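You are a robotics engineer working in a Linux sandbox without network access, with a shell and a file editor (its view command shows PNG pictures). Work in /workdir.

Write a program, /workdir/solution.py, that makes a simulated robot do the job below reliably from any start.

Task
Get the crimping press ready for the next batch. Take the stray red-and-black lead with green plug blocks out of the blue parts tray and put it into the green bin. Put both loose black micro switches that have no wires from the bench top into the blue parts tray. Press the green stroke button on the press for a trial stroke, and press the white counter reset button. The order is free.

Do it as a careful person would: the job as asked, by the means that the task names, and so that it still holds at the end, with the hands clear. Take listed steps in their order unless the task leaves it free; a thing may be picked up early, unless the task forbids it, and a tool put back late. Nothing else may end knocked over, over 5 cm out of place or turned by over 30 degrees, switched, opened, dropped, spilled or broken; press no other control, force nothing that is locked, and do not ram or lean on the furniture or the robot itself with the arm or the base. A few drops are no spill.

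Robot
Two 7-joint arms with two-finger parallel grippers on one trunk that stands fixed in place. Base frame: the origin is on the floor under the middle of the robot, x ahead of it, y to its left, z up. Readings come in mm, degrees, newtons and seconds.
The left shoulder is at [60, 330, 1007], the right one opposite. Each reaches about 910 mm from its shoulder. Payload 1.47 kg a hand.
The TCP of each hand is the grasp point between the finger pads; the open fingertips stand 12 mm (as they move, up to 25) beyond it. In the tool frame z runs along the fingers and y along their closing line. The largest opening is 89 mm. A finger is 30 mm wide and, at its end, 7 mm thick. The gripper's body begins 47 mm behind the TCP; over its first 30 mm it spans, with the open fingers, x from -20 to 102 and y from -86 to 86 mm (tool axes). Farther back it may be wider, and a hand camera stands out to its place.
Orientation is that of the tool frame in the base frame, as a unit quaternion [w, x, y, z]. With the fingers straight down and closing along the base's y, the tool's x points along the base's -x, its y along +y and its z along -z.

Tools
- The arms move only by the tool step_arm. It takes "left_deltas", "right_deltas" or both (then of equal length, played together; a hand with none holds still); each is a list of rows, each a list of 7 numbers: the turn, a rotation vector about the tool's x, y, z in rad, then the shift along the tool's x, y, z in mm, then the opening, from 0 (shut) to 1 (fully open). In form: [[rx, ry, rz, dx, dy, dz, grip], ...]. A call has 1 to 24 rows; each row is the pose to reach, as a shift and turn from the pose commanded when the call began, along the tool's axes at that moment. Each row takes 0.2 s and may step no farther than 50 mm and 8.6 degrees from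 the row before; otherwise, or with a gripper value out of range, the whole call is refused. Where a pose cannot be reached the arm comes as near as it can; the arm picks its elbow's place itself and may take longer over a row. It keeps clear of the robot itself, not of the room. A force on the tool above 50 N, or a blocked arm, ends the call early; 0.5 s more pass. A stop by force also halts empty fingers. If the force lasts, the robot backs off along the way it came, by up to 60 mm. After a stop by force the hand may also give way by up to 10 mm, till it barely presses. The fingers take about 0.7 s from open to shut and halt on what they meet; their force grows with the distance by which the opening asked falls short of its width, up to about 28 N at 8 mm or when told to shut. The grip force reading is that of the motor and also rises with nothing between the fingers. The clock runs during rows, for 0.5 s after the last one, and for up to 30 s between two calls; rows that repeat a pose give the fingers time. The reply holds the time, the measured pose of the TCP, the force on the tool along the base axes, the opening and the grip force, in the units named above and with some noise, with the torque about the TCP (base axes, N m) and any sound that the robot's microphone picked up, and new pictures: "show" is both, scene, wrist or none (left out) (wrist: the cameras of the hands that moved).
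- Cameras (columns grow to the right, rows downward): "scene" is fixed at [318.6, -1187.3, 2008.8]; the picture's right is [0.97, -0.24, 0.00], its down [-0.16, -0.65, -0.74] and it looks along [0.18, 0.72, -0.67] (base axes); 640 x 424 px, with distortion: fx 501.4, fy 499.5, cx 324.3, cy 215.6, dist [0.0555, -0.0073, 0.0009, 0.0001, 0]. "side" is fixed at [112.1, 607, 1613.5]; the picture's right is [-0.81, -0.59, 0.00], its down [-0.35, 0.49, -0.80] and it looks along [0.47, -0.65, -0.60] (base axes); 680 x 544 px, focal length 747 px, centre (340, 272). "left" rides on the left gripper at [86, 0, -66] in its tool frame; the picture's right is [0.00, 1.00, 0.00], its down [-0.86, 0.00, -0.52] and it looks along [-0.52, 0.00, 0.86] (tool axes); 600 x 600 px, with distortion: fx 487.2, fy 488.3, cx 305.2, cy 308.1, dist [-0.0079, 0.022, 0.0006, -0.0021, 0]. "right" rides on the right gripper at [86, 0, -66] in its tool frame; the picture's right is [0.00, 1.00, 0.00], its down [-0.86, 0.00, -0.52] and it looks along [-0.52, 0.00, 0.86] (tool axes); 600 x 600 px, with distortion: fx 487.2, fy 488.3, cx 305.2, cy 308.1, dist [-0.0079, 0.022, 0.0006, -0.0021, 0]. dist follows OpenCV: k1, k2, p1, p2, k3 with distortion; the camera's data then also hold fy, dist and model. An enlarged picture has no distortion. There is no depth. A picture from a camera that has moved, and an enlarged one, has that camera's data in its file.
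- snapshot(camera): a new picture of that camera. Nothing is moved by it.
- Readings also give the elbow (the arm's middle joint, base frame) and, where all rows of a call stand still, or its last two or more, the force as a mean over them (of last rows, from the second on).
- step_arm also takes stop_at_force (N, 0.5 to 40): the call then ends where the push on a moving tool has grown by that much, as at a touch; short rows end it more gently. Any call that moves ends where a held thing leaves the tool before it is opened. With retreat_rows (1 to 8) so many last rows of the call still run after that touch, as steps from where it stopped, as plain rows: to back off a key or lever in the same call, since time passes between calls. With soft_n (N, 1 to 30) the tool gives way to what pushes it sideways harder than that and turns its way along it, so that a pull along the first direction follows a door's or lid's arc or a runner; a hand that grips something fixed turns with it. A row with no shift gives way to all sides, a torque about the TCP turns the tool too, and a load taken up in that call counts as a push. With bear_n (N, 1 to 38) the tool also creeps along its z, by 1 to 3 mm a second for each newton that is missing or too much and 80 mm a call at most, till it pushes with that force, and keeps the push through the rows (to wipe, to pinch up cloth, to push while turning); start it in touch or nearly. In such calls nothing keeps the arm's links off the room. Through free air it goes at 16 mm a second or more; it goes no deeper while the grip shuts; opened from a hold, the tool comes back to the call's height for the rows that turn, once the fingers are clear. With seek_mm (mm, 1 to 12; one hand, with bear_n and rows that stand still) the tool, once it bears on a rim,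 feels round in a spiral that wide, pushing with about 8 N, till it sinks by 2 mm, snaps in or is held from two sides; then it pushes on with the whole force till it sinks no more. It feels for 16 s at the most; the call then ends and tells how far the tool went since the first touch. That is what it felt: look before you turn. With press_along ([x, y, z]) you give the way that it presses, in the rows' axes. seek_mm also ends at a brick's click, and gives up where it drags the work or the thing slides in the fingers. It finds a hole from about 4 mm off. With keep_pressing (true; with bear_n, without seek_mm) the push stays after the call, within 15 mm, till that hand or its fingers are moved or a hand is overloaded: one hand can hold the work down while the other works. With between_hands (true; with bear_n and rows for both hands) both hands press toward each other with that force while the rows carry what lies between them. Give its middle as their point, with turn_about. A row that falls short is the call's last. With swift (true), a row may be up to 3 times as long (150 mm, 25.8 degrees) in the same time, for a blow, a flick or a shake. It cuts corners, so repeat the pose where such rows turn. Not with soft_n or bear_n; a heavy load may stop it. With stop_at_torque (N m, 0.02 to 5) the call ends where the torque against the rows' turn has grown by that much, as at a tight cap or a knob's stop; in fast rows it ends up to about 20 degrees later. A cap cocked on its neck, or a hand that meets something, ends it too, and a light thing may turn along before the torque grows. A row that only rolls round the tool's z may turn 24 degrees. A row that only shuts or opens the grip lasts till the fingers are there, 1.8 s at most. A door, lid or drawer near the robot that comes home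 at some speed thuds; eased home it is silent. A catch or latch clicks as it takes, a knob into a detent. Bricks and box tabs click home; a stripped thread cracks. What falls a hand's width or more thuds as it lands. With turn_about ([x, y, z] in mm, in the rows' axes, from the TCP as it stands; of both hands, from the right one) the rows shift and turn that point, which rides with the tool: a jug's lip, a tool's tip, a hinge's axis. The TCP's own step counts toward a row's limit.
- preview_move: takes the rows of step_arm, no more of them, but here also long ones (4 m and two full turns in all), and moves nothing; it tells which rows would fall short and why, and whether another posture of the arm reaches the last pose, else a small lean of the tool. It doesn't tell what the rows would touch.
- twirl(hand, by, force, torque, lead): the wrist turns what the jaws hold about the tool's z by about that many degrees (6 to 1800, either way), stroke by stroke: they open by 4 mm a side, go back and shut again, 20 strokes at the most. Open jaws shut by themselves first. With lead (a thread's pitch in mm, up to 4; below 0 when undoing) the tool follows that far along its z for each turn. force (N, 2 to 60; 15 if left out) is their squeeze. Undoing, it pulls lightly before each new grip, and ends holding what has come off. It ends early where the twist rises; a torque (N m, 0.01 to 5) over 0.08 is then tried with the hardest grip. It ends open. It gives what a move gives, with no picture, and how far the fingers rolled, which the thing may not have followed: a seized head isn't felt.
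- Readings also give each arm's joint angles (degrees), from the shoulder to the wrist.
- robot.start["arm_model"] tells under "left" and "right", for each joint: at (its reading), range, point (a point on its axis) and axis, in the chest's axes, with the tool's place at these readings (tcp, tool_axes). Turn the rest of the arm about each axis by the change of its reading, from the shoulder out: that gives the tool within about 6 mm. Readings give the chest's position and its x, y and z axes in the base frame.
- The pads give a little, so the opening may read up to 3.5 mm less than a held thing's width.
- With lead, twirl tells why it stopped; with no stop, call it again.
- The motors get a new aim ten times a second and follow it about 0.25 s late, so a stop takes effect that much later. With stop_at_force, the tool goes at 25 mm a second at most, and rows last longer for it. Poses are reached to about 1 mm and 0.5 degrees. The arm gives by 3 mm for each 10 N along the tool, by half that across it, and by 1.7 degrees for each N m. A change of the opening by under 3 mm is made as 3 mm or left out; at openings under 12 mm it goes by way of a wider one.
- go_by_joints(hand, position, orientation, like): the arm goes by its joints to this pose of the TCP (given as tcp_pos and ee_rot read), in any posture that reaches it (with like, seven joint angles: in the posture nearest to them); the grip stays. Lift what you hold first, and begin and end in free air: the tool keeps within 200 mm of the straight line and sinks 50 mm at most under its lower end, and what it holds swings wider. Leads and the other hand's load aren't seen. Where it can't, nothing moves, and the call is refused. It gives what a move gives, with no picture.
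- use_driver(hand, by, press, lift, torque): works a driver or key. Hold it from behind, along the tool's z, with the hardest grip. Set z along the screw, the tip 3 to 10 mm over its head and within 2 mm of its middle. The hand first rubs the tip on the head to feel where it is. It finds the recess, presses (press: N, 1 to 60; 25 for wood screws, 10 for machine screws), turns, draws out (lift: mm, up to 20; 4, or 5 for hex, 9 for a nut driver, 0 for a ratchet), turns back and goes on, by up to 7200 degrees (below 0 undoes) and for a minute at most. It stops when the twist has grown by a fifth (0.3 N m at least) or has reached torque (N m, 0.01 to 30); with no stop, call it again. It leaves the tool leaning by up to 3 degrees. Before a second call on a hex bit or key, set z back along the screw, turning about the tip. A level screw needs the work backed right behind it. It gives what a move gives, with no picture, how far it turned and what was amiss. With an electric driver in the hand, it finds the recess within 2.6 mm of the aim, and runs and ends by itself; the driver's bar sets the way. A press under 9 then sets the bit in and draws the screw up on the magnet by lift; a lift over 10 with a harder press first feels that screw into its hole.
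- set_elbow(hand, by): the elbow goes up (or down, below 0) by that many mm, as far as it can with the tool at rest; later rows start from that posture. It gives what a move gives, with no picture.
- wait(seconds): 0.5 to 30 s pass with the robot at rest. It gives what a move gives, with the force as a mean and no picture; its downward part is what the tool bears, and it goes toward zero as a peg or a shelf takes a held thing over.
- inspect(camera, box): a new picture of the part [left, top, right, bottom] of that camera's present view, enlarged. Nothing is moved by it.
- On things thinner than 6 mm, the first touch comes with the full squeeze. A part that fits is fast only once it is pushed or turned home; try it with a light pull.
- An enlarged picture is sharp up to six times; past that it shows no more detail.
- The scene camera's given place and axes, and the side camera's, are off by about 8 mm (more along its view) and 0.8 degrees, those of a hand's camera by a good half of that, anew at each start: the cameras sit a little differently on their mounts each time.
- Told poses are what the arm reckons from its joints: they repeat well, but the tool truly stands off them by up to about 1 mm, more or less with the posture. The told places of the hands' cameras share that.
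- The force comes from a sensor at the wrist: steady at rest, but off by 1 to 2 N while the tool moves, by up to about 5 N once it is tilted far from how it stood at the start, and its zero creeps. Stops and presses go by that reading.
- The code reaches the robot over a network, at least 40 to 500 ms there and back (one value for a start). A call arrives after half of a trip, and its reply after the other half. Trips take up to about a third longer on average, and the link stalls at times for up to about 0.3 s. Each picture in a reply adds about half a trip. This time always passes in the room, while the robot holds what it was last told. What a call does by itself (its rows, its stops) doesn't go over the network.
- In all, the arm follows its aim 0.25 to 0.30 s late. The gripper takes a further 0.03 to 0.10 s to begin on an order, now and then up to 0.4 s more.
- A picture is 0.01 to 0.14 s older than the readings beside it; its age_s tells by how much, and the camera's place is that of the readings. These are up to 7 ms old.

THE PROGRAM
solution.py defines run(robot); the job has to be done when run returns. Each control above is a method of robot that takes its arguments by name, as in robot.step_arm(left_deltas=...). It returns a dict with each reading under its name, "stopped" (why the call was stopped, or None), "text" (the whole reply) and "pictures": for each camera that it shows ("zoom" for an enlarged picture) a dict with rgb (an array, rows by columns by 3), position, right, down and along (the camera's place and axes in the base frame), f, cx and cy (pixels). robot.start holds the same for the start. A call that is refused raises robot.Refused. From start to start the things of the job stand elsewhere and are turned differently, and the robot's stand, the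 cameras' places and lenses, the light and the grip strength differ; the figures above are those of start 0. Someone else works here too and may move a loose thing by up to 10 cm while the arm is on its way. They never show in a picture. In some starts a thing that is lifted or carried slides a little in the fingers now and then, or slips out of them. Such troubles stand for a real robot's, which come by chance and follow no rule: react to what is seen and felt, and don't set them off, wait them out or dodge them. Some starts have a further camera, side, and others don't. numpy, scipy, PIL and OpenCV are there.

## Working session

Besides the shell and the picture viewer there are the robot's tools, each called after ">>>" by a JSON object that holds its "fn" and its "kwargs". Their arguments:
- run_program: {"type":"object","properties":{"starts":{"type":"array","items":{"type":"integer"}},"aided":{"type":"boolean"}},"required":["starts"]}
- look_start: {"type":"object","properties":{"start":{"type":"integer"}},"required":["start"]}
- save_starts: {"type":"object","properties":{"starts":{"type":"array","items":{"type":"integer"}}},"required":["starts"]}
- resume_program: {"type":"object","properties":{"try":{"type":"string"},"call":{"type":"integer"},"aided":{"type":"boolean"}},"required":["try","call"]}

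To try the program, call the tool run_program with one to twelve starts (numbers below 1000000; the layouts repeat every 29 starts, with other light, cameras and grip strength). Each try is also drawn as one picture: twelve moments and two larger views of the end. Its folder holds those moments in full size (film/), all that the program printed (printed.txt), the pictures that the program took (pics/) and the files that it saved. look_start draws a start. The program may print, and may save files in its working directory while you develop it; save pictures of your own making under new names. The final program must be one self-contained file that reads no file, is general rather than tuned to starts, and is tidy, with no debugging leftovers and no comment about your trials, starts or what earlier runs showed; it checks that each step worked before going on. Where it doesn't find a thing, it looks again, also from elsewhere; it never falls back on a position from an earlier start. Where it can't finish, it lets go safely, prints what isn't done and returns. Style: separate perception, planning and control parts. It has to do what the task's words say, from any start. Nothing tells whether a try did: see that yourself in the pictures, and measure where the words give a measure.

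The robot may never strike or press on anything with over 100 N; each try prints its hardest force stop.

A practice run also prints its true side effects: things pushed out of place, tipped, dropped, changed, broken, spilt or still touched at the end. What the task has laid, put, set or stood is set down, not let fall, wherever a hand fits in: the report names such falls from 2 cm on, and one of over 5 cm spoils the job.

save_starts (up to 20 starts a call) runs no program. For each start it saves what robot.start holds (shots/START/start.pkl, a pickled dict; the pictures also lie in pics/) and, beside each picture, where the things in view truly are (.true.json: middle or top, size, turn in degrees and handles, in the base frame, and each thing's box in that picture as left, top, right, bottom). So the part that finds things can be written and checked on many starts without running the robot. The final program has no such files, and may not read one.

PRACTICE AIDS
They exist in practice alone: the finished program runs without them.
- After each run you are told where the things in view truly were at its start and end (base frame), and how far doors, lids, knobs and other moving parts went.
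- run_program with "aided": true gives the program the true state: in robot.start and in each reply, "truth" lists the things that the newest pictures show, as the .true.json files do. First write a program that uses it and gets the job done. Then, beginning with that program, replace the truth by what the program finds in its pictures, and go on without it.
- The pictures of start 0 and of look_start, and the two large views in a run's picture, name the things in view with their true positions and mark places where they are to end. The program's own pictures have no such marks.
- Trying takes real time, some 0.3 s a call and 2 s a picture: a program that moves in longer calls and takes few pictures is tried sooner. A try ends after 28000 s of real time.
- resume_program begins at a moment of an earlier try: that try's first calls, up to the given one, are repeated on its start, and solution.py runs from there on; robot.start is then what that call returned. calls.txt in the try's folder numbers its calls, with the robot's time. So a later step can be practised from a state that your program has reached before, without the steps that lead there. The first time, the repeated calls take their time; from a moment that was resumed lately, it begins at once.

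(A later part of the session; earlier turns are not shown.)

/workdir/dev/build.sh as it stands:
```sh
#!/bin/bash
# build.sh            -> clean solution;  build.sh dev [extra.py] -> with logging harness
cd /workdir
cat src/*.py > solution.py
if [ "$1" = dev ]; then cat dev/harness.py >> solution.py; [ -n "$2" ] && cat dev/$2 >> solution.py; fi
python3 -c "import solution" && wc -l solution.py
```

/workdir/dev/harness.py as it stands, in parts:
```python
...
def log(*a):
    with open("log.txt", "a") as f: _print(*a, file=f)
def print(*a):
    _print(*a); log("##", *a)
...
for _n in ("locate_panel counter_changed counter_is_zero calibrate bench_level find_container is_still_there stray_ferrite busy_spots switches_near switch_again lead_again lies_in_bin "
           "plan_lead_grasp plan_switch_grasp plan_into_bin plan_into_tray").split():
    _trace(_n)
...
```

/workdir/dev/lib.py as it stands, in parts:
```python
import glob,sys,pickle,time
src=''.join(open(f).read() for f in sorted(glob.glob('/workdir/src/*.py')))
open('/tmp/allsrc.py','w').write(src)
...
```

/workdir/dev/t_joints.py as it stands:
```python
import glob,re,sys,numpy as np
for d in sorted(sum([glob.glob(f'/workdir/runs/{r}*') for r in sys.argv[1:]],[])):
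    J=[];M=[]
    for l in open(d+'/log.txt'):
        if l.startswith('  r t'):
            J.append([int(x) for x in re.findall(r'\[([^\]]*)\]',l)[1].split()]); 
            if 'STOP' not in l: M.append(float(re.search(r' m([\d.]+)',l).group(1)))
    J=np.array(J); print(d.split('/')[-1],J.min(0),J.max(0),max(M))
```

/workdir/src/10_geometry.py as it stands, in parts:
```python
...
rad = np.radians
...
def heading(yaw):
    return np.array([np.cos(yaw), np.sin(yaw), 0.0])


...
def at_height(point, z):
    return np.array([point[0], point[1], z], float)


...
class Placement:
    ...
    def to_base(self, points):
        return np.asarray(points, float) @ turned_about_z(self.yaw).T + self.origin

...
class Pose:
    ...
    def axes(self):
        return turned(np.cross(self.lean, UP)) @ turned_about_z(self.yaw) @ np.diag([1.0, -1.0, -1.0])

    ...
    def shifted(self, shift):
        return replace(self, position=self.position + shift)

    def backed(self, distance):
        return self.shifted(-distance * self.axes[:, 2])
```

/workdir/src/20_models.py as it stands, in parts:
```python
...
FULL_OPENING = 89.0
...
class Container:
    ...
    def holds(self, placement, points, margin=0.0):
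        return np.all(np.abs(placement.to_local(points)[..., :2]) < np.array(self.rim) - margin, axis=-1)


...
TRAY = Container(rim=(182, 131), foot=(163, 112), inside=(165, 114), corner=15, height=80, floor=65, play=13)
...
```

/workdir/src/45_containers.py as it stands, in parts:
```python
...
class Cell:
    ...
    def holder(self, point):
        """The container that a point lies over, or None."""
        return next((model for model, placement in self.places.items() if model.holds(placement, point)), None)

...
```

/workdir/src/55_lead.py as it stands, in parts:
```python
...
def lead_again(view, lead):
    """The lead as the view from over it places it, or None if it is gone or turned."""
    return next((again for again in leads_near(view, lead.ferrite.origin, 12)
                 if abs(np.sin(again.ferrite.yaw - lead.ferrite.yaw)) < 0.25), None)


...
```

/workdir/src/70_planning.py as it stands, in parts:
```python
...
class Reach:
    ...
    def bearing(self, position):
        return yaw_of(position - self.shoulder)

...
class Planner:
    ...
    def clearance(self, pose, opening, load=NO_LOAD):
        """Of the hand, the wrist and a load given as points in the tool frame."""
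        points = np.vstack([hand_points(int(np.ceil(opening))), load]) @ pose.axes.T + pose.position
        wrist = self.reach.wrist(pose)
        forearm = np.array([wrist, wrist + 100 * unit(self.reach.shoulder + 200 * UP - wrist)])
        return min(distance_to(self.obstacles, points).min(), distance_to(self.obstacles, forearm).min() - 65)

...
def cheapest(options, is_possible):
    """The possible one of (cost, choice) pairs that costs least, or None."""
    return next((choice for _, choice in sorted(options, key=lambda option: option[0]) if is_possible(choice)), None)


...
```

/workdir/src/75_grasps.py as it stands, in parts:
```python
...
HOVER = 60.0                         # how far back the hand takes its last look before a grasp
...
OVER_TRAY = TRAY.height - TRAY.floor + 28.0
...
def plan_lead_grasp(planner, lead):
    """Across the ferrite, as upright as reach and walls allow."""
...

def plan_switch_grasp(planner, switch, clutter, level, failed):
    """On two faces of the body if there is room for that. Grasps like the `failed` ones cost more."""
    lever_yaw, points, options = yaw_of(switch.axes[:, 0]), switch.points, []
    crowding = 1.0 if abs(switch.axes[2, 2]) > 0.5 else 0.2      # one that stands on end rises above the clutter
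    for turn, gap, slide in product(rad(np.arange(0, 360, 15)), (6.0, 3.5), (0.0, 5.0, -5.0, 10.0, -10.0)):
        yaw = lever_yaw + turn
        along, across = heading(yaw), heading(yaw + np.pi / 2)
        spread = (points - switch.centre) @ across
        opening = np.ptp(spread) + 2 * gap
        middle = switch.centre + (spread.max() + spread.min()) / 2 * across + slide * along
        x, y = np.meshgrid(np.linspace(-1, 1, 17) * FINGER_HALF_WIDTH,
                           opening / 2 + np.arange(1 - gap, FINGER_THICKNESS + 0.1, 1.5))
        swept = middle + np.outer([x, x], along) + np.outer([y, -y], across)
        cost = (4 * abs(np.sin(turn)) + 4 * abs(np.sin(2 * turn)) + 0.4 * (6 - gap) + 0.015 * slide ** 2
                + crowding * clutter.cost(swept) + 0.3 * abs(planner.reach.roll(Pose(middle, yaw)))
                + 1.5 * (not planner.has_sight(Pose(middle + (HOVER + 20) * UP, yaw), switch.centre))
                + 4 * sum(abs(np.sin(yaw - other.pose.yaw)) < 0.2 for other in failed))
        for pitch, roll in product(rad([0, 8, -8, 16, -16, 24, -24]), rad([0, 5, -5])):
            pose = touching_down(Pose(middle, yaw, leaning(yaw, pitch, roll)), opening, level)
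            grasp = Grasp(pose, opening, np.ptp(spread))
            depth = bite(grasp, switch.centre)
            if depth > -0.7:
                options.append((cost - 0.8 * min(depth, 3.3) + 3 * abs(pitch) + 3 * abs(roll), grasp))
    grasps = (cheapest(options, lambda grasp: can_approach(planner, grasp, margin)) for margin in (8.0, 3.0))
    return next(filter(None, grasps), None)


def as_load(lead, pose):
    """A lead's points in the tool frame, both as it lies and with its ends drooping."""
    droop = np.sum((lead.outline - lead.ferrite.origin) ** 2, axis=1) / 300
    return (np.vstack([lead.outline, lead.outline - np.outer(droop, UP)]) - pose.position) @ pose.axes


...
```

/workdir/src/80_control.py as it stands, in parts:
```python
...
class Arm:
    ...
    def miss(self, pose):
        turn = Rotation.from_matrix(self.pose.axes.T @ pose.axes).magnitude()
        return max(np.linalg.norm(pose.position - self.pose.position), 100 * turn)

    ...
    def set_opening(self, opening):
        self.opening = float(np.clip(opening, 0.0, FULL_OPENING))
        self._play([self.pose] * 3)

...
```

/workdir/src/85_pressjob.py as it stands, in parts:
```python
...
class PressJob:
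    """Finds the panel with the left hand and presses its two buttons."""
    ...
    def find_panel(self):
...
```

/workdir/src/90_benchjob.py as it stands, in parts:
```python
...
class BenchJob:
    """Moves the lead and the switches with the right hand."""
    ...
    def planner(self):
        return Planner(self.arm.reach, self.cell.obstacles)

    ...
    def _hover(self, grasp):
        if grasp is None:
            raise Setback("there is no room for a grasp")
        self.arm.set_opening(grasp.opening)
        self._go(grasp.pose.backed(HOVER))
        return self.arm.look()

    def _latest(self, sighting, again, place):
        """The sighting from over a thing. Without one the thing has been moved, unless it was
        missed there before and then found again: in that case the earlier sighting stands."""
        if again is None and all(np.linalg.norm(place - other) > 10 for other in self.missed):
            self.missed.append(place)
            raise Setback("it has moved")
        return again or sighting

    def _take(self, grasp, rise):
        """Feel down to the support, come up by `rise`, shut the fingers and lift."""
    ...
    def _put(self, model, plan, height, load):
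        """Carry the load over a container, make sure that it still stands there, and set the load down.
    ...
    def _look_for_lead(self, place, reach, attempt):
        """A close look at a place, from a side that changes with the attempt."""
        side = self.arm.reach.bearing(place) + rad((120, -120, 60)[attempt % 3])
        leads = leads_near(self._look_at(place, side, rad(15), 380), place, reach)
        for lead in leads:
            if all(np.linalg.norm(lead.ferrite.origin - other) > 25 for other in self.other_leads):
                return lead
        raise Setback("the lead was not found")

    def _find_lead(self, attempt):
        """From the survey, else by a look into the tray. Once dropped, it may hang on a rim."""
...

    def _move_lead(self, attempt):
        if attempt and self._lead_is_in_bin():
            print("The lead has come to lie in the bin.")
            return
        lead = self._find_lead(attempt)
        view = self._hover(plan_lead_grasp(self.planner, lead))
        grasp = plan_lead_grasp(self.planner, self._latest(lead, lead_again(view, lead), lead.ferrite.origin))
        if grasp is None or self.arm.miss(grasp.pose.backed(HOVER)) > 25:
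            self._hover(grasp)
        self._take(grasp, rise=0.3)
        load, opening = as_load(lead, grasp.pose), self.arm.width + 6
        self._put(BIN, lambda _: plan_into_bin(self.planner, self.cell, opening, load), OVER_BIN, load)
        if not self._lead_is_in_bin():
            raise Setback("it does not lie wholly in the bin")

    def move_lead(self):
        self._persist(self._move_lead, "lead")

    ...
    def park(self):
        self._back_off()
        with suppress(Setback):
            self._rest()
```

>>> {"fn": "run_program", "kwargs": {"starts": [132,119,128,139], "aided": true}}

```text
start 132: the program ran to its end; ended at 491 s after 209 calls; force stops 0; side effects: none; picture: runs/013_start132/film.png
truly, at the start (base frame, mm): ferrite of the front lead middle [745.0, 135.0, 822.0], turned -80.0 degrees; parts bin middle [525.0, -363.0, 812.0], turned -172.0 degrees; spare micro switch middle [484.0, -204.0, 753.0], turned 65.0 degrees; parts tray middle [755.0, 161.0, 790.0], turned -78.0 degrees; spare micro switch middle [429.0, -31.0, 753.0], turned -97.0 degrees; stroke button middle [610.0, 398.0, 1128.0], slid to -0.0 (shut 0.0, open 4.0); counter reset button middle [610.0, 448.0, 1128.0], slid to -0.0 (shut 0.0, open 4.0)
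truly, at the end (base frame, mm): ferrite of the front lead middle [524.0, -350.0, 761.0], turned 110.0 degrees; parts bin middle [525.0, -363.0, 812.0], turned -172.0 degrees; spare micro switch middle [725.0, 51.0, 818.0], turned 58.0 degrees; parts tray middle [755.0, 161.0, 790.0], turned -78.0 degrees; spare micro switch middle [703.0, 115.0, 818.0], turned -94.0 degrees; stroke button middle [610.0, 398.0, 1128.0], slid to -0.0 (shut 0.0, open 4.0); counter reset button middle [610.0, 448.0, 1128.0], slid to -0.0 (shut 0.0, open 4.0); press power switch middle [606.0, 499.0, 1128.0], turned to 90.0 degrees (shut 0.0, open 90.0); plug block middle [450.0, -280.0, 770.0], turned 112.0 degrees; terminal reel middle [569.0, 500.0, 1500.0], turned to 0.0 degrees (shut -190.0, open 360.0); plug block middle [458.0, -299.0, 758.0], turned 156.0 degrees; black wire middle [485.0, -316.0, 763.0]; red wire middle [496.0, -317.0, 758.0]; press ram middle [619.0, 437.0, 944.0], slid to 0.0 (shut 0.0, open 30.0); black wire middle [528.0, -390.0, 759.0]; red wire middle [534.0, -392.0, 758.0]
truly, parts that move: stroke button slides from 0 (shut) to 4 (open) mm: -0 at the start, -0 to 4 on the way, -0 at the end; counter reset button slides from 0 (shut) to 4 (open) mm: -0 at the start, -0 to 4 on the way, -0 at the end; press power switch turns from 0 (shut) to 90 (open) degrees: 90 at the start, 90 to 90 on the way, 90 at the end; press ram slides from 0 (shut) to 30 (open) mm: 0 at the start, 0 to 0 on the way, 0 at the end; sixteenth switch lever turns from 0 (shut) to 16 (open) degrees: -0 at the start, -0 to -0 on the way, -0 at the end; ninth switch lever turns from 0 (shut) to 16 (open) degrees: -0 at the start, -0 to -0 on the way, -0 at the end; tenth switch lever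 turns from 0 (shut) to 16 (open) degrees: -0 at the start, -0 to -0 on the way, -0 at the end; terminal reel turns from -190 (shut) to 360 (open) degrees: 0 at the start, 0 to 0 on the way, 0 at the end
lead: it slipped out of the fingers
The press is ready.

start 119: the program ran to its end; ended at 574 s after 275 calls; force stops 0; side effects: spare micro switch was let fall 4 cm into its place; picture: runs/013_start119/film.png
truly, at the start (base frame, mm): ferrite of the front lead middle [735.0, -12.0, 822.0], turned -77.0 degrees; parts bin middle [513.0, -557.0, 812.0], turned -162.0 degrees; spare micro switch middle [602.0, -340.0, 753.0], turned -93.0 degrees; parts tray middle [755.0, 11.0, 790.0], turned -78.0 degrees; spare micro switch middle [552.0, -335.0, 753.0], turned 147.0 degrees; stroke button middle [610.0, 248.0, 1128.0], slid to -0.0 (shut 0.0, open 4.0); counter reset button middle [610.0, 298.0, 1128.0], slid to -0.0 (shut 0.0, open 4.0); terminal reel middle [569.0, 350.0, 1500.0], turned to 0.0 degrees (shut -190.0, open 360.0); press power switch middle [606.0, 349.0, 1128.0], turned to 90.0 degrees (shut 0.0, open 90.0)
truly, at the end (base frame, mm): ferrite of the front lead middle [512.0, -556.0, 761.0], turned 98.0 degrees; parts bin middle [513.0, -557.0, 812.0], turned -162.0 degrees; spare micro switch middle [736.0, -108.0, 818.0], turned -107.0 degrees; parts tray middle [755.0, 11.0, 790.0], turned -78.0 degrees; spare micro switch middle [730.0, -43.0, 818.0], turned -162.0 degrees; stroke button middle [610.0, 248.0, 1128.0], slid to -0.0 (shut 0.0, open 4.0); counter reset button middle [610.0, 298.0, 1128.0], slid to -0.0 (shut 0.0, open 4.0); press power switch middle [606.0, 349.0, 1128.0], turned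 to 90.0 degrees (shut 0.0, open 90.0); terminal reel middle [569.0, 350.0, 1500.0], turned to 0.0 degrees (shut -190.0, open 360.0); plug block middle [440.0, -482.0, 761.0], turned 119.0 degrees; plug block middle [459.0, -492.0, 758.0], turned 145.0 degrees; press ram middle [619.0, 287.0, 944.0], slid to 0.0 (shut 0.0, open 30.0)
truly, parts that move: stroke button slides from 0 (shut) to 4 (open) mm: -0 at the start, -0 to 4 on the way, -0 at the end; counter reset button slides from 0 (shut) to 4 (open) mm: -0 at the start, -0 to 4 on the way, -0 at the end; terminal reel turns from -190 (shut) to 360 (open) degrees: 0 at the start, 0 to 0 on the way, 0 at the end; press power switch turns from 0 (shut) to 90 (open) degrees: 90 at the start, 90 to 90 on the way, 90 at the end; press ram slides from 0 (shut) to 30 (open) mm: 0 at the start, 0 to 0 on the way, 0 at the end; sixteenth switch lever turns from 0 (shut) to 16 (open) degrees: -0 at the start, -0 to -0 on the way, -0 at the end; spent carrier strip turns from -25 (shut) to 40 (open) degrees: -23.7 at the start, -23.7 to -23.7 on the way, -23.7 at the end; ninth switch lever turns from 0 (shut) to 16 (open) degrees: -0 at the start, -0 to -0 on the way, -0 at the end
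switch: it slipped out of the fingers
switch: no loose switch was found
A switch left the hand over the tray and was not found on the bench: it is taken to be in.
The press is ready.

start 128: the program ran to its end; ended at 335 s after 162 calls; force stops 0; side effects: none; picture: runs/013_start128/film.png
truly, at the start (base frame, mm): ferrite of the front lead middle [690.0, -56.0, 822.0], turned -76.0 degrees; parts bin middle [529.0, -599.0, 812.0], turned -170.0 degrees; spare micro switch middle [478.0, -200.0, 753.0], turned -82.0 degrees; parts tray middle [703.0, -41.0, 790.0], turned -78.0 degrees; spare micro switch middle [620.0, -387.0, 753.0], turned -51.0 degrees; stroke button middle [560.0, 198.0, 1128.0], slid to -0.0 (shut 0.0, open 4.0); counter reset button middle [560.0, 248.0, 1128.0], slid to -0.0 (shut 0.0, open 4.0); terminal reel middle [519.0, 300.0, 1500.0], turned to 0.0 degrees (shut -190.0, open 360.0); press power switch middle [556.0, 299.0, 1128.0], turned to 90.0 degrees (shut 0.0, open 90.0)
truly, at the end (base frame, mm): ferrite of the front lead middle [529.0, -601.0, 761.0], turned 95.0 degrees; parts bin middle [529.0, -599.0, 812.0], turned -170.0 degrees; spare micro switch middle [652.0, -89.0, 818.0], turned -82.0 degrees; parts tray middle [703.0, -41.0, 790.0], turned -78.0 degrees; spare micro switch middle [667.0, -161.0, 818.0], turned -52.0 degrees; stroke button middle [560.0, 198.0, 1128.0], slid to -0.0 (shut 0.0, open 4.0); counter reset button middle [560.0, 248.0, 1128.0], slid to -0.0 (shut 0.0, open 4.0); press power switch middle [556.0, 299.0, 1128.0], turned to 90.0 degrees (shut 0.0, open 90.0); terminal reel middle [519.0, 300.0, 1500.0], turned to 0.0 degrees (shut -190.0, open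 360.0); press ram middle [569.0, 237.0, 944.0], slid to 0.0 (shut 0.0, open 30.0); first switch lever middle [475.0, -168.0, 753.0], turned to -0.0 degrees (shut 0.0, open 16.0)
truly, parts that move: stroke button slides from 0 (shut) to 4 (open) mm: -0 at the start, -0 to 4 on the way, -0 at the end; counter reset button slides from 0 (shut) to 4 (open) mm: -0 at the start, -0 to 4 on the way, -0 at the end; terminal reel turns from -190 (shut) to 360 (open) degrees: 0 at the start, 0 to 0 on the way, 0 at the end; press power switch turns from 0 (shut) to 90 (open) degrees: 90 at the start, 90 to 90 on the way, 90 at the end; press ram slides from 0 (shut) to 30 (open) mm: 0 at the start, 0 to 0 on the way, 0 at the end; spent carrier strip turns from -25 (shut) to 40 (open) degrees: -23.7 at the start, -23.7 to -23.7 on the way, -23.7 at the end; ninth switch lever turns from 0 (shut) to 16 (open) degrees: -0 at the start, -0 to -0 on the way, -0 at the end; seventh switch lever turns from 0 (shut) to 16 (open) degrees: -0 at the start, -0 to -0 on the way, -0 at the end
The press is ready.

start 139: the program ran to its end; ended at 303 s after 157 calls; force stops 0; side effects: none; picture: runs/013_start139/film.png
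truly, at the start (base frame, mm): ferrite of the front lead middle [670.0, -70.0, 822.0], turned -72.0 degrees; parts bin middle [494.0, -599.0, 812.0], turned -102.0 degrees; spare micro switch middle [379.0, -319.0, 753.0], turned 173.0 degrees; parts tray middle [705.0, -39.0, 790.0], turned -78.0 degrees; spare micro switch middle [427.0, -158.0, 753.0], turned -100.0 degrees; stroke button middle [560.0, 198.0, 1128.0], slid to -0.0 (shut 0.0, open 4.0); counter reset button middle [560.0, 248.0, 1128.0], slid to -0.0 (shut 0.0, open 4.0); terminal reel middle [519.0, 300.0, 1500.0], turned to 0.0 degrees (shut -190.0, open 360.0); press power switch middle [556.0, 299.0, 1128.0], turned to 90.0 degrees (shut 0.0, open 90.0)
truly, at the end (base frame, mm): ferrite of the front lead middle [498.0, -604.0, 761.0], turned 155.0 degrees; parts bin middle [494.0, -599.0, 812.0], turned -102.0 degrees; spare micro switch middle [670.0, -160.0, 818.0], turned 174.0 degrees; parts tray middle [705.0, -39.0, 790.0], turned -78.0 degrees; spare micro switch middle [656.0, -86.0, 818.0], turned -100.0 degrees; stroke button middle [560.0, 198.0, 1128.0], slid to -0.0 (shut 0.0, open 4.0); counter reset button middle [560.0, 248.0, 1128.0], slid to -0.0 (shut 0.0, open 4.0); press power switch middle [556.0, 299.0, 1128.0], turned to 90.0 degrees (shut 0.0, open 90.0); terminal reel middle [519.0, 300.0, 1500.0], turned to 0.0 degrees (shut -190.0, open 360.0); press ram middle [569.0, 237.0, 944.0], slid to 0.0 (shut 0.0, open 30.0); first switch lever middle [475.0, -168.0, 753.0], turned to -0.0 degrees (shut 0.0, open 16.0)
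truly, parts that move: stroke button slides from 0 (shut) to 4 (open) mm: -0 at the start, -0 to 4 on the way, -0 at the end; counter reset button slides from 0 (shut) to 4 (open) mm: -0 at the start, -0 to 4 on the way, -0 at the end; terminal reel turns from -190 (shut) to 360 (open) degrees: 0 at the start, 0 to 0 on the way, 0 at the end; press power switch turns from 0 (shut) to 90 (open) degrees: 90 at the start, 90 to 90 on the way, 90 at the end; press ram slides from 0 (shut) to 30 (open) mm: 0 at the start, 0 to 0 on the way, 0 at the end; spent carrier strip turns from -25 (shut) to 40 (open) degrees: -23.7 at the start, -23.7 to -23.7 on the way, -23.7 at the end; ninth switch lever turns from 0 (shut) to 16 (open) degrees: -0 at the start, -0 to -0 on the way, -0 at the end; seventh switch lever turns from 0 (shut) to 16 (open) degrees: -0 at the start, -0 to -0 on the way, -0 at the end
The press is ready.
```

```bash
cd /workdir; (cd dev; python3 t_joints.py 013); grep -h untwist runs/013*/log.txt | cut -c1-130; for s in 132 119; do n=$(grep -n "slipped" runs/013_start$s/log.txt | head -1 | cut -d: -f1); echo == $s; sed -n "$((n-14)),$((n+3))p" runs/013_start$s/log.txt | cut -c1-185; done; grep "^> \|##" runs/013_start132/log.txt | sed -n 9,40p | cut -c1-140
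```

```text
013_start119 [ -28  -52  -45   42  -40    0 -137] [ 74  63  34 135  20 112 142] 20.4
013_start128 [ -16  -40  -52   44  -20   31 -141] [ 67  52  29 136  20 109 114] 2.4
013_start132 [ -36  -40  -43   42  -33   35 -144] [ 57  68  44 139  18 110 128] 66.2
013_start139 [  -8  -35  -43   54  -17   24 -139] [ 71  46  26 160  22 111 113] 2.4
> untwist [ 21. -33. -13. 114.  -7.  98.   9.] [  0. -32.   0. 114.  -0.  97.  -0.] [ 359.7 -329.9 1157.3] 
> untwist [ 37. -35. -22. 114. -13.  99.  16.] [  0. -31.   0. 114.   0.  97.   0.] [ 359.8 -329.4 1155.5] 
> untwist [ 30. -34. -18. 114. -10.  98.  14.] [  0. -32.   0. 114.   0.  97.   0.] [ 358.9 -328.1 1156.4] 
> untwist [-17. -31.  11. 113.   6.  98.  -7.] [  0. -30.   0. 113.  -0.  98.  -0.] [ 361.2 -330.1 1158.7] 
> untwist [ 58. -41. -33. 112. -22. 104.  27.] [  0. -30.   0. 114.  -0.  97.   1.] [ 361.1 -329.2 1157. ] 
> untwist [ 55. -41. -31. 113. -20. 103.  25.] [  0. -31.   0. 114.  -0.  97.  -0.] [ 358.9 -330.1 1156.9] 
> untwist [ 18. -32. -11. 114.  -6.  98.   7.] [  0. -31.   0. 114.   0.  97.   0.] [ 360.1 -330.  1156.1] 
> untwist [ 39. -36. -23. 114. -14.  99.  17.] [ -0. -32.   0. 115.   0.  97.  -0.] [ 358.6 -329.4 1156.5] 
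> untwist [ 32. -34. -20. 114. -11.  99.  14.] [ -0. -31.   0. 114.   0.  97.   0.] [ 359.8 -330.6 1158.7] 
> untwist [ 53. -40. -31. 113. -20. 102.  24.] [ -0. -31.   0. 114.  -0.  97.   0.] [ 361.2 -329.7 1156.9] 
> untwist [-16. -32.  10. 114.   6.  97.  -7.] [  0. -31.  -0. 114.   0.  97.  -0.] [ 360.6 -331.1 1156.1] 
> untwist [ 52. -40. -30. 113. -19. 102.  24.] [  0. -31.  -0. 114.   0.  97.  -0.] [ 360.3 -330.3 1156.8] 
> untwist [-23. -33.  14. 114.   8.  98. -10.] [  0. -31.  -0. 114.   0.  97.  -0.] [ 359.9 -330.9 1155.9] 
> untwist [-36. -34.  22. 113.  13.  99. -16.] [ -0. -31.   0. 114.   0.  97.  -0.] [ 362.8 -330.4 1157.5] 
> untwist [-18. -32.  11. 114.   6.  97.  -8.] [ -0. -31.   0. 114.   0.  97.  -0.] [ 360.2 -329.8 1156.8] 
> untwist [ 20. -32. -12. 114.  -7.  98.   8.] [  0. -31.  -0. 114.  -0.  97.   0.] [ 360.3 -329.5 1158. ] 
> untwist [ 36. -35. -22. 114. -13.  99.  16.] [  0. -31.  -0. 114.  -0.  97.   0.] [ 360.8 -331.2 1157.8] 
== 132
  r t146 n3 [728.2 124.5 867.3] y100 l27 m1.2 [ 40  62 -14  50  18  44 -74] F [ 0.3  0.1 -1.2] w26.8 e [ 283 -156 1101]  
  r t148 n1 [726.4 124.8 866.7] y101 l27 m0.9 [ 41  61 -14  51  18  43 -74] F [ 0.1 -0.2 -1.1] w26.8 e [ 281 -156 1104]  
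  r t149 n1 [727.4 125.1 866.8] y100 l27 m0.5 [ 41  62 -14  50  18  43 -73] F [ 0.2 -0.2 -0.7] w26.8 e [ 282 -155 1102]  
  r t154 n24 [735.2 130.4 848.9] y100 l27 m8.3 [ 39  67 -14  42  18  45 -72] F [ 0.4  0.3 -0.2] w26.8 e [ 292 -155 1074]  STOP
  r t155 n3 [734.2 129.7 848.8] y100 l27 m1.1 [ 40  67 -14  44  18  44 -73] F [ 0.4 -0.2 -0.7] w26.8 e [ 291 -155 1077]  
  r t157 n3 [734.2 129.8 848.8] y100 l27 m0.1 [ 40  67 -14  44  18  44 -73] F [ 0.5 -0.1 -1. ] w18.0 e [ 291 -155 1077]  
  r t159 n11 [735.4 131.2 847.4] y100 l27 m4.1 [ 39  68 -14  42  18  45 -72] F [-0.4 -0.1 -0.1] w18.0 e [ 293 -155 1070]  STOP
  r t160 n3 [735.1 130.4 847.1] y100 l27 m0.9 [ 40  67 -13  43  18  45 -72] F [ 0.1 -0.1 -0.8] w18.0 e [ 292 -155 1074]  
  r t162 n4 [734.9 130.4 847.9] y100 l27 m0.8 [ 40  67 -14  43  18  45 -72] F [ 0.3 -0.1  0.6] w13.1 e [ 291 -155 1074]  
  r t165 n7 [730.  126.9 859.1] y100 l27 m1.3 [ 40  64 -14  48  18  44 -73] F [ 0.1  0.  -1.1] w13.1 e [ 286 -156 1092]  
  r t166 n4 [711.4 112.9 902.9] y100 l27 m1.4 [ 42  52 -14  60  17  42 -74] F [ 0.4  0.  -1.8] w13.1 e [ 264 -163 1145]  
> plan_into_bin 4.5s [ 524.8 -364.1  783.6] y267 lean[ -0.7 -12. ]
  r t173 n3 [ 711.6  113.9 1004.1] y100 l27 m1.1 [ 40  51 -14  46  14  57 -71] F [ 0.2  0.2 -1.1] w12.4 e [ 267 -172 1150]  
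  r t178 n22 [ 610.8 -143.  1002.8] y-4 l10 m66.2 [ 57  17 -43  97  11  61  15] F [ 0.   0.2 -0.6] w0.0 e [ 157 -246 1276] thud, thud, thud stopped in row 18 (right hand): the held thin
## lead: it slipped out of the fingers
  r t180 n3 [ 611.  -143.4 1004. ] y-4 l10 m1.3 [ 57  17 -43  97  11  61  16] F [-0.2 -0.1 -0.5] w5.9 e [ 157 -247 1276]  
  r t182 n3 [ 611.  -143.4 1004.1] y-4 l10 m0.1 [ 57  17 -43  97  11  61  16] F [ 0.  -0.2 -0.5] w88.7 e [ 157 -247 1276]  
  r t185 n8 [ 360.2 -330.1 1156.6] y0 l0 m0.7 [ 52 -40 -30 113 -19 102  24] F [-0.2  0.2 -0.5] w88.7 e [ -14 -467 1261]  
== 119
> plan_switch_grasp 0.7s [ 551.6 -333.4  776.5] y328 lean[0. 0.] o32.3 w20.3
  r t293 n3 [ 561.5 -392.6 1006.8] y-80 l9 m1.1 [-22   4  19 107 -11  68  82] F [ 0.2 -0.4  0.2] w31.6 e [ 131 -340 1296]  
  r t296 n9 [ 550.5 -333.   836.5] y-32 l0 m1.2 [-26  16  27 122 -10  44  39] F [ 0.6 -0.7  0.6] w31.6 e [ 183 -364 1276]  
  look 33
> switch_again 0.0s [ 551.6 -333.4  755.1] y148 up[0. 0. 1.] s0.73 w0.02
  r t297 n3 [ 552.2 -333.3  794.6] y-32 l0 m0.6 [-25  21  24 123 -14  38  41] F [ 0.4 -0.5  0.4] w31.6 e [ 206 -373 1263]  
  r t302 n24 [ 551.8 -333.8  774.9] y-32 l0 m8.9 [-24  24  23 123 -16  36  42] F [ 0.5 -0.3  0.8] w32.0 e [ 217 -376 1256]  STOP
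  r t303 n3 [ 551.8 -333.6  775.9] y-32 l0 m0.2 [-24  24  23 123 -15  36  42] F [ 0.8 -0.4  0.1] w31.6 e [ 216 -375 1256]  
  r t305 n7 [ 551.9 -333.5  776. ] y-32 l0 m0.2 [-24  24  23 123 -15  36  42] F [ 0.3 -0.7  0.1] w20.4 e [ 216 -375 1256]  
  r t308 n7 [ 551.5 -333.3  789. ] y-32 l0 m1.1 [-24  22  24 123 -14  38  42] F [ 0.7 -0.4  0.1] w20.4 e [ 208 -373 1261]  
  r t309 n4 [ 552.  -333.3  837.3] y-32 l0 m0.9 [-25  16  26 122 -10  44  38] F [ 0.7 -0.5  0.3] w20.4 e [ 183 -363 1276]  
> plan_into_tray 0.0s [701.8 -37.5 845.1] y-32 lean[7.3 3.3]
  r t311 n2 [ 551.9 -333.7  887.9] y-32 l0 m0.5 [-26  10  26 119  -6  52  36] F [ 0.2 -0.4  0.3] w20.4 e [ 159 -352 1287]  
  r t313 n8 [692.2 -55.5 886.9] y-32 l7 m20.4 [  7  46  26  70 -21  62  66] F [ 0.3 -0.2  0.1] w0.0 e [ 298 -277 1178]  stopped in row 8 (right hand): the held thing left the tool; the 
## switch: it slipped out of the fingers
  r t315 n3 [692.5 -55.7 886.4] y-32 l7 m0.6 [  7  46  26  70 -21  61  66] F [ 0.7 -0.2  0.6] w6.0 e [ 297 -278 1179]  
  r t316 n2 [689.2 -57.  912. ] y-32 l7 m0.9 [  7  43  26  69 -20  64  65] F [ 0.8 -0.7  0.1] w6.0 e [ 291 -279 1188]  
  r t317 n3 [689.  -57.1 965.8] y-32 l7 m1.1 [  8  42  26  62 -19  72  64] F [ 1.  -0.7 -0.3] w6.0 e [ 286 -274 1192]  
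> stray_ferrite 7.4s [742.8 135.9 823.7]
> look_for_lead [744.4 135.9 823.7] -80.7 s0.70 n311
> plan_lead_grasp 0.4s [732.9 132.1 850.5] y99 lean[21.7 15.7] o27.0 w16.0
> lead_again 0.2s [745.2 133.5 823.7] -80.0 s0.68 n91
> plan_lead_grasp 0.4s [733.8 129.5 850.5] y100 lean[21.5 16. ] o27.0 w16.0
> plan_into_bin 4.5s [ 524.8 -364.1  783.6] y267 lean[ -0.7 -12. ]
## lead: it slipped out of the fingers
> untwist [ 52. -40. -30. 113. -19. 102.  24.] [  0. -31.  -0. 114.   0.  97.  -0.] [ 360.3 -330.3 1156.8] 
> find_container 0.3s [754.8 160.8 751.7] 100.7
> find_container 0.3s [ 524.9 -362.2  751.7] 98.4
> lies_in_bin 0.0s False
> stray_ferrite 25.1s [ 633.  -129.2  758.7]
> look_for_lead [ 633.  -129.2  758.7] 1.9 s0.57 n297
> plan_lead_grasp 0.2s [ 633.  -129.2  776.5] y2 lean[0. 0.] o27.0 w16.0
> lead_again 0.2s [ 629.8 -129.2  758.7] 1.6 s0.65 n86
> plan_lead_grasp 0.2s [ 629.8 -129.2  776.5] y2 lean[0. 0.] o27.0 w16.0
> plan_into_bin 3.7s [ 522.6 -346.4  780.7] y290 lean[0. 0.]
> is_still_there 0.0s True
> lies_in_bin 0.0s True
> busy_spots 2.1s [[515.6  42.8 751.7]; [440.6  84.8 751.7]; [ 481.6 -210.2  751.7]; [429.6 -27.2 751.7]; [466.6 281.8 751.7]; [423.6 273.8 
> switches_near 1.0s [[518.4  40.8 754.9] y-60 up[0. 0. 1.] s0.65 w0.72]1
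> switches_near 1.0s [[438.2  81.2 754.9] y-112 up[0. 0. 1.] s0.63 w0.89]1
> untwist [-23. -33.  14. 114.   8.  98. -10.] [  0. -31.  -0. 114.   0.  97.  -0.] [ 359.9 -330.9 1155.9] 
> switches_near 1.1s [[ 484.  -202.2  754.9] y64 up[0. 0. 1.] s0.66 w0.07]1
> switches_near 0.7s [[ 484.8 -203.   754.9] y64 up[0. 0. 1.] s0.70 w0.03]1
> switches_near 0.8s [[ 484.8 -203.   754.9] y64 up[0. 0. 1.] s0.70 w0.03]1
> plan_switch_grasp 1.1s [ 485.5 -201.7  780.8] y64 lean[-10.5 -21.6] o32.3 w20.3
> switch_again 0.0s [ 484.4 -201.8  754.9] y64 up[0. 0. 1.] s0.63 w1.00
> plan_into_tray 0.1s [708.6  37.2 847.5] y64 lean[13.9  7.9]
> is_still_there 0.0s True
> switches_near 1.3s [[427.6 -31.6 754.9] y-96 up[0. 0. 1.] s0.63 w0.05]1
> untwist [-36. -34.  22. 113.  13.  99. -16.] [ -0. -31.   0. 114.   0.  97.  -0.] [ 362.8 -330.4 1157.5] 
```

View /workdir/runs/013_start132/film.png

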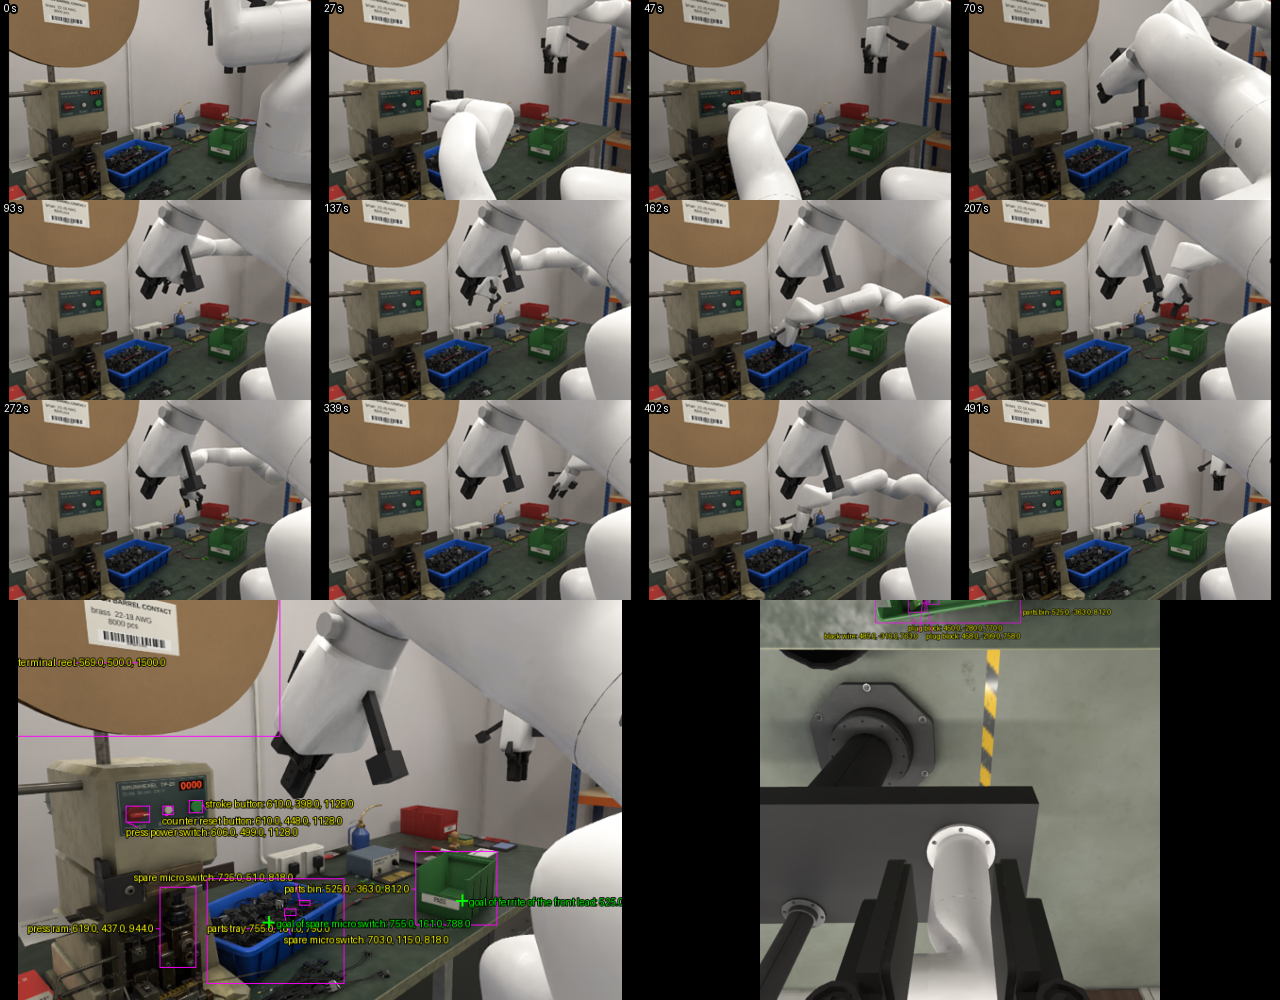

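```bash
cd /workdir && python3 - <<'E'
import glob,re
for f in sorted(glob.glob('runs/0*/log.txt')):
    L=open(f).read().split('\n')
    ks=[i for i,l in enumerate(L) if l.startswith('> plan_into_bin')]
    if not ks: continue
    k=ks[0]; e=next((i for i in range(k,len(L)) if L[i].startswith('> is_still') or L[i].startswith('##')),k+5)
    R=[l for l in L[k-3:e] if l.startswith('  r t')]
    w=[re.search(r' w([\d.]+)',l).group(1) for l in R]
    g=[l for l in L[:k] if l.startswith('> plan_lead_grasp')][-1]
    if 'lean[0. 0.]' in g or 'lean[-0.  0.]' in g or 'lean[ 0. -0.]' in g or 'lean[-0. -0.]' in g: g='upright'
    print(f.split('/')[1],g[22:75] or g,' '.join(R[0].split()[3:7]),w)
E
```

```text
006_start0  [728.1 -65.9 839.8] y104 lean[3.9 1. ] o27.0 w16.0 [727.5 -66.2 841.2] y104 ['16.4', '16.4', '16.4', '16.4', '16.7', '16.7']
006_start5  [717.4 123.3 845.6] y110 lean[20.7  7.5] o27.0 w16.0 [717.1 123.7 845.3] y110 ['13.2', '13.2', '12.8', '12.8', '12.3', '12.3']
007_start1  [721.5 -22.9 847.4] y109 lean[5.7 2. ] o27.0 w16.0 [721.5 -22.1 841.5] y109 ['16.8', '16.8', '16.8', '16.8', '16.8', '16.8']
007_start11  [717.5 -74.5 837.3] y107 lean[1.9 0.6] o27.0 w16.0 [717.8 -74.8 840.7] y107 ['16.3', '16.3', '16.3', '15.9', '16.3', '16.3', '16.3']
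007_start14  [723.8 -70.9 846.5] y109 lean[3.8 1.3] o27.0 w16.0 [724.1 -71. 842.6] y109 ['16.3', '16.3', '16.3', '16.3', '16.6', '16.6']
007_start16  [711.7 124.7 846.2] y107 lean[21.1  6.3] o27.0 w16.0 [714. 125.6 843.4] y107 ['13.5', '13.5', '13.5', '13.5', '13.5', '13.5', '13.5']
007_start2 upright [ 723.1 -113. 840.4] ['16.0', '16.0', '16.0', '16.0', '16.4', '16.4']
007_start20  [722.6 -70.3 844.4] y109 lean[3.8 1.3] o27.0 w16.0 [722.2 -70.5 841.3] y109 ['16.5', '16.5', '16.5', '16.5', '16.5', '16.5']
007_start21  [719.2 -22.8 843.7] y108 lean[5.7 1.9] o27.0 w16.0 [719.1 -22.8 841.8] y108 ['16.3', '16.3', '16.3', '16.3', '16.8', '16.3', '16.3']
007_start22  [723.9 -28.6 844.8] y109 lean[5.7 1.9] o27.0 w16.0 [723.3 -28.5 842. ] ['16.5', '16.5', '16.5', '16.5', '16.8', '16.8']
007_start27  [732.3 -63.2 839.2] y102 lean[5.9 1.2] o27.0 w16.0 [731.7 -62.9 841.6] y101 ['16.8', '16.8', '16.8', '16.4', '16.8', '16.8', '16.8']
007_start4 upright [689.4 -63.5 839.8] y106 ['16.4', '16.4', '16.4', '16.4', '16.4', '16.4', '16.4', '16.4']
007_start7 upright [ 717.6 -121.5 840.6] ['16.0', '16.0', '16.0', '16.0', '16.0', '16.0']
007_start8 upright [670.5 -20.7 840.1] y106 ['16.3', '16.3', '16.3', '16.0', '16.3', '16.3']
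008_start11  [717.5 -73.6 839.9] y107 lean[1.9 0.6] o27.0 w16.0 [718.5 -74. 840.7] y107 ['16.3', '16.3', '16.3', '16.3', '15.9', '16.3', '16.3']
008_start20  [722.9 -71.6 842.7] y109 lean[1.9 0.6] o27.0 w16.0 [722.4 -71.7 840.5] y109 ['16.5', '16.5', '16.5', '16.5', '16.5', '16.5']
008_start27  [732.6 -64.  837.2] y102 lean[3.9 0.8] o27.0 w16.0 [732.4 -63.7 840.8] y102 ['16.4', '16.4', '16.4', '16.4', '16.8', '16.8', '16.8']
008_start61  [720.3 -20.2 850. ] y109 lean[5.7 1.9] o27.0 w16.0 [721.5 -20.1 841.6] y109 ['16.9', '16.6', '16.6', '16.6', '16.6', '16.6', '16.6']
008_start67 upright [673.9 -71.4 840.7] y108 ['16.0', '16.0', '16.0', '16.0', '16.4', '16.4']
008_start68  [724.4 -69.4 837.5] y-67 lean[3.7 1.5] o27.0 w16.0 [724.6 -69.8 841.2] y-67 ['16.4', '16.4', '16.4', '16.4', '16.4', '16.4']
008_start70 upright [674.2 -66.8 839. ] ['16.1', '16.1', '16.1', '16.1', '16.1', '16.3', '16.3', '16.3']
008_start71  [ 772.1 -114.3  842.1] y-72 lean[7.6 2.4] o27.0 w16. [ 772.3 -114.8 843.1] ['16.8', '16.8', '16.8', '16.4', '16.8', '16.8']
008_start73  [785.  -65.7 838.5] y102 lean[15.6  3.4] o27.0 w16.0 [783.9 -67.1 843.2] y102 ['16.8', '16.8', '16.8', '16.8', '16.8', '16.8']
008_start75  [766.  -70.  842.3] y-67 lean[9.2 4. ] o27.0 w16.0 [766.3 -70.7 841.2] y-66 ['16.7', '16.7', '16.7', '16.7', '16.7', '16.7']
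008_start76  [725.6 -20.9 842.4] y107 lean[7.7 2.3] o27.0 w16.0 [725.8 -20.9 843.1] y107 ['16.8', '16.8', '16.8', '16.8', '16.8', '16.8', '16.8']
008_start8 upright [670.6 -21.6 839.9] y106 ['16.0', '16.0', '16.0', '16.0', '16.3', '16.3']
009_start17  [773.8 -67.4 847.2] y104 lean[11.7  2.8] o27.0 w16.0 [774.7 -67. 842.4] y104 ['16.8', '16.8', '16.8']
009_start19  [724.8 -68.7 838.6] y106 lean[3.9 1.1] o27.0 w16.0 [724.7 -68.5 841.5] y106 ['16.4', '16.4', '16.4']
009_start23 upright [673.4 -72.1 840.3] y109 ['16.4', '16.4', '16.4']
009_start25  [734.  -69.1 844.4] y-68 lean[3.7 1.5] o27.0 w16.0 [734.2 -68.6 840.5] y-68 ['16.4', '16.4', '16.4']
009_start28  [721.  -71.8 841.2] y107 lean[1.9 0.6] o27.0 w16.0 [721.1 -71.7 840.8] y107 ['16.4', '16.4', '16.4']
009_start3  [721.4 -24.4 840.6] y110 lean[5.6 2.1] o27.0 w16.0 [721.5 -24.9 841.9] y110 ['16.4', '16.4', '16.4']
009_start6 upright [ 675.5 -116.8 840.1] ['16.4', '16.0', '16.0']
009_start9 upright [666.5 -66.7 840.2] y113 ['16.4', '16.4', '16.4']
010_start10  [724.6 -73.4 836.5] y108 lean[1.9 0.6] o27.0 w16.0 [724.8 -73.4 840.8] y107 ['16.4', '16.4', '16.4']
010_start13  [ 766.1 -116.8  840.8] y-71 lean[7.6 2.6] o27.0 w16. [ 765.3 -117.1 844. ['16.8', '16.8', '16.8']
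010_start15  [769.8 -74.2 843.6] y108 lean[9.5 3.1] o27.0 w16.0 [770.5 -74.6 842.3] y108 ['16.6', '16.6', '16.6']
010_start18  [718.  -23.1 842.6] y113 lean[5.5 2.4] o27.0 w16.0 [718.3 -22.9 841.4] y113 ['16.7', '16.7', '16.3']
010_start19  [724.4 -68.2 842.8] y105 lean[3.9 1.1] o27.0 w16.0 [724.6 -67.7 841.9] y105 ['16.4', '16.4', '16.4']
010_start3  [721.4 -22.8 845.5] y110 lean[5.6 2. ] o27.0 w16.0 [722. -22.7 842.6] y110 ['16.9', '16.9', '16.4']
012_start119  [733.8 -14.7 844.6] y103 lean[7.8 1.8] o27.0 w16.0 [734.1 -15. 842.4] y103 ['16.8', '16.8', '16.8', '16.8', '16.8', '16.8', '16.8']
012_start121  [730.7 132.6 846.3] y107 lean[23.7 11.5] o27.0 w16.0 [731.3 132.7 845.7] y107 ['12.5', '12.5', '12.5', '12.5', '12.5', '12.5']
012_start122 upright [ 673.5 -113.9 839.5] ['16.5', '16.5', '16.5', '16.5', '16.5', '16.5']
012_start125 upright [673.5 -73.9 840.1] y109 ['16.1', '16.1', '16.1', '16.1', '16.4', '16.4']
012_start128 upright [690.7 -60.3 840.1] y103 ['16.5', '16.5', '16.5', '16.5', '16.5', '16.5', '16.5']
012_start129  [ 768.9 -118.   843.2] y-72 lean[7.6 2.5] o27.0 w16. [ 769.3 -117.6 842. ['16.7', '16.7', '16.7', '16.7', '16.7', '16.7']
012_start132  [733.7 130.  852. ] y99 lean[21.7 15.7] o27.0 w16.0 [735.5 131.6 847.7] y99 ['13.7', '13.7', '13.7', '13.7', '12.8', '12.8', '12.8']
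012_start135  [722.  -71.  846.9] y108 lean[1.9 0.6] o27.0 w16.0 [722.7 -70.3 841. ] ['16.5', '16.5', '16.5', '16.0', '16.5', '16.5']
012_start139 upright [673.6 -74.4 840.8] y107 ['16.0', '16.0', '16.0', '16.0', '16.3', '16.3']
012_start140  [718.5  25.4 844.4] y113 lean[9.2 4. ] o27.0 w16.0 [719.2 26.3 842.4] y113 ['16.9', '16.9', '16.9', '16.9', '16.9', '16.9', '16.9']
012_start141  [745.1 -64.8 839. ] y102 lean[7.8 1.6] o27.0 w16.0 [744.5 -64.8 842. ] ['16.8', '16.8', '16.8', '16.8', '16.8', '16.8']
013_start119  [733.5 -14.3 844.4] y103 lean[7.8 1.8] o27.0 w16.0 [734.5 -14. 842.2] y102 ['16.8', '16.8', '16.8', '16.8', '16.8', '16.8', '16.8']
013_start128 upright [690.3 -59. 840.2] y104 ['16.5', '16.5', '16.5', '16.5', '16.5', '16.5', '16.5']
013_start132  [733.8 129.5 850.5] y100 lean[21.5 16. ] o27.0 w16.0 [734.9 130.4 847.9] y100 ['13.1', '13.1', '13.1', '12.4', '0.0']
013_start139 upright [673.4 -72.8 840.6] y107 ['16.0', '16.0', '16.0', '16.0', '16.3', '16.3']
```

```bash
cd /workdir && python3 - <<'E'
def sub(f, *pairs):
    s = open('/workdir/src/' + f).read()
    for a, b in pairs:
        assert s.count(a) == 1, (f, a, s.count(a))
        s = s.replace(a, b)
    open('/workdir/src/' + f, 'w').write(s)
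sub('75_grasps.py', ('''def plan_switch_grasp(''', '''def plan_drawing_nearer(planner, cell, lead, grasp):
    """At full stretch the hand leans, and gets only a shallow hold on the lead. In that case, the
    shift over the tray's heap that brings the lead nearest to the arm; else None."""
    if abs(grasp.pose.axes[2, 1]) < np.sin(rad(18)) or cell.holder(lead.ferrite.origin) is not TRAY:
        return None
    placement, outward, options = cell.places[TRAY], heading(planner.reach.bearing(lead.ferrite.origin)), []
    for x, y in product(np.linspace(-100, 100, 21), np.linspace(-70, 70, 15)):
        shift = at_height(placement.to_base([x, y, 0.0]) - lead.ferrite.origin, 0.0)
        if shift @ outward < -25 and TRAY.holds(placement, lead.outline + shift, margin=32).all():
            options.append((shift @ outward, shift))
    return cheapest(options, lambda shift: planner.clearance(grasp.pose.shifted(shift), grasp.opening) > 10)


def plan_switch_grasp('''))
sub('90_benchjob.py',
 ('''        """A close look at a place, from a side that changes with the attempt."""
''', '''        """A close look at a place, from a side that changes with the attempt."""
        self.arm.set_opening(FULL_OPENING)
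'''),
 ('''    def _move_lead(self, attempt):
''', '''    def _take_lead(self, lead):
        view = self._hover(plan_lead_grasp(self.planner, lead))
        grasp = plan_lead_grasp(self.planner, self._latest(lead, lead_again(view, lead), lead.ferrite.origin))
        if grasp is None or self.arm.miss(grasp.pose.backed(HOVER)) > 25:
            self._hover(grasp)
        self._take(grasp, rise=0.3)
        return grasp

    def _move_lead(self, attempt):
'''),
 ('''        lead = self._find_lead(attempt)
        view = self._hover(plan_lead_grasp(self.planner, lead))
        grasp = plan_lead_grasp(self.planner, self._latest(lead, lead_again(view, lead), lead.ferrite.origin))
        if grasp is None or self.arm.miss(grasp.pose.backed(HOVER)) > 25:
            self._hover(grasp)
        self._take(grasp, rise=0.3)
''', '''        lead = self._find_lead(attempt)
        grasp = self._take_lead(lead)
        shift = plan_drawing_nearer(self.planner, self.cell, lead, grasp)
        if shift is not None:
            nearer = grasp.pose.shifted(shift)
            self._put(TRAY, lambda _: nearer, OVER_TRAY, as_load(lead, grasp.pose))
            lead = self._look_for_lead(lead.ferrite.origin + shift, 25, attempt)
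            grasp = self._take_lead(lead)
'''))
E
sed -i 's/"plan_lead_grasp plan_switch_grasp/"plan_drawing_nearer plan_lead_grasp plan_switch_grasp/' dev/harness.py
cat > dev/x6.py <<'E'
# practice only: the lead alone
def run(robot):
    press = PressJob(robot); press.find_panel(); press.park()
    bench = BenchJob(robot, press.panel.press)
    try: bench.move_lead()
    except Unfinished as e: print("Not done", e)
    bench.park()
E
dev/build.sh dev x6.py
```

```text
1842 solution.py
```

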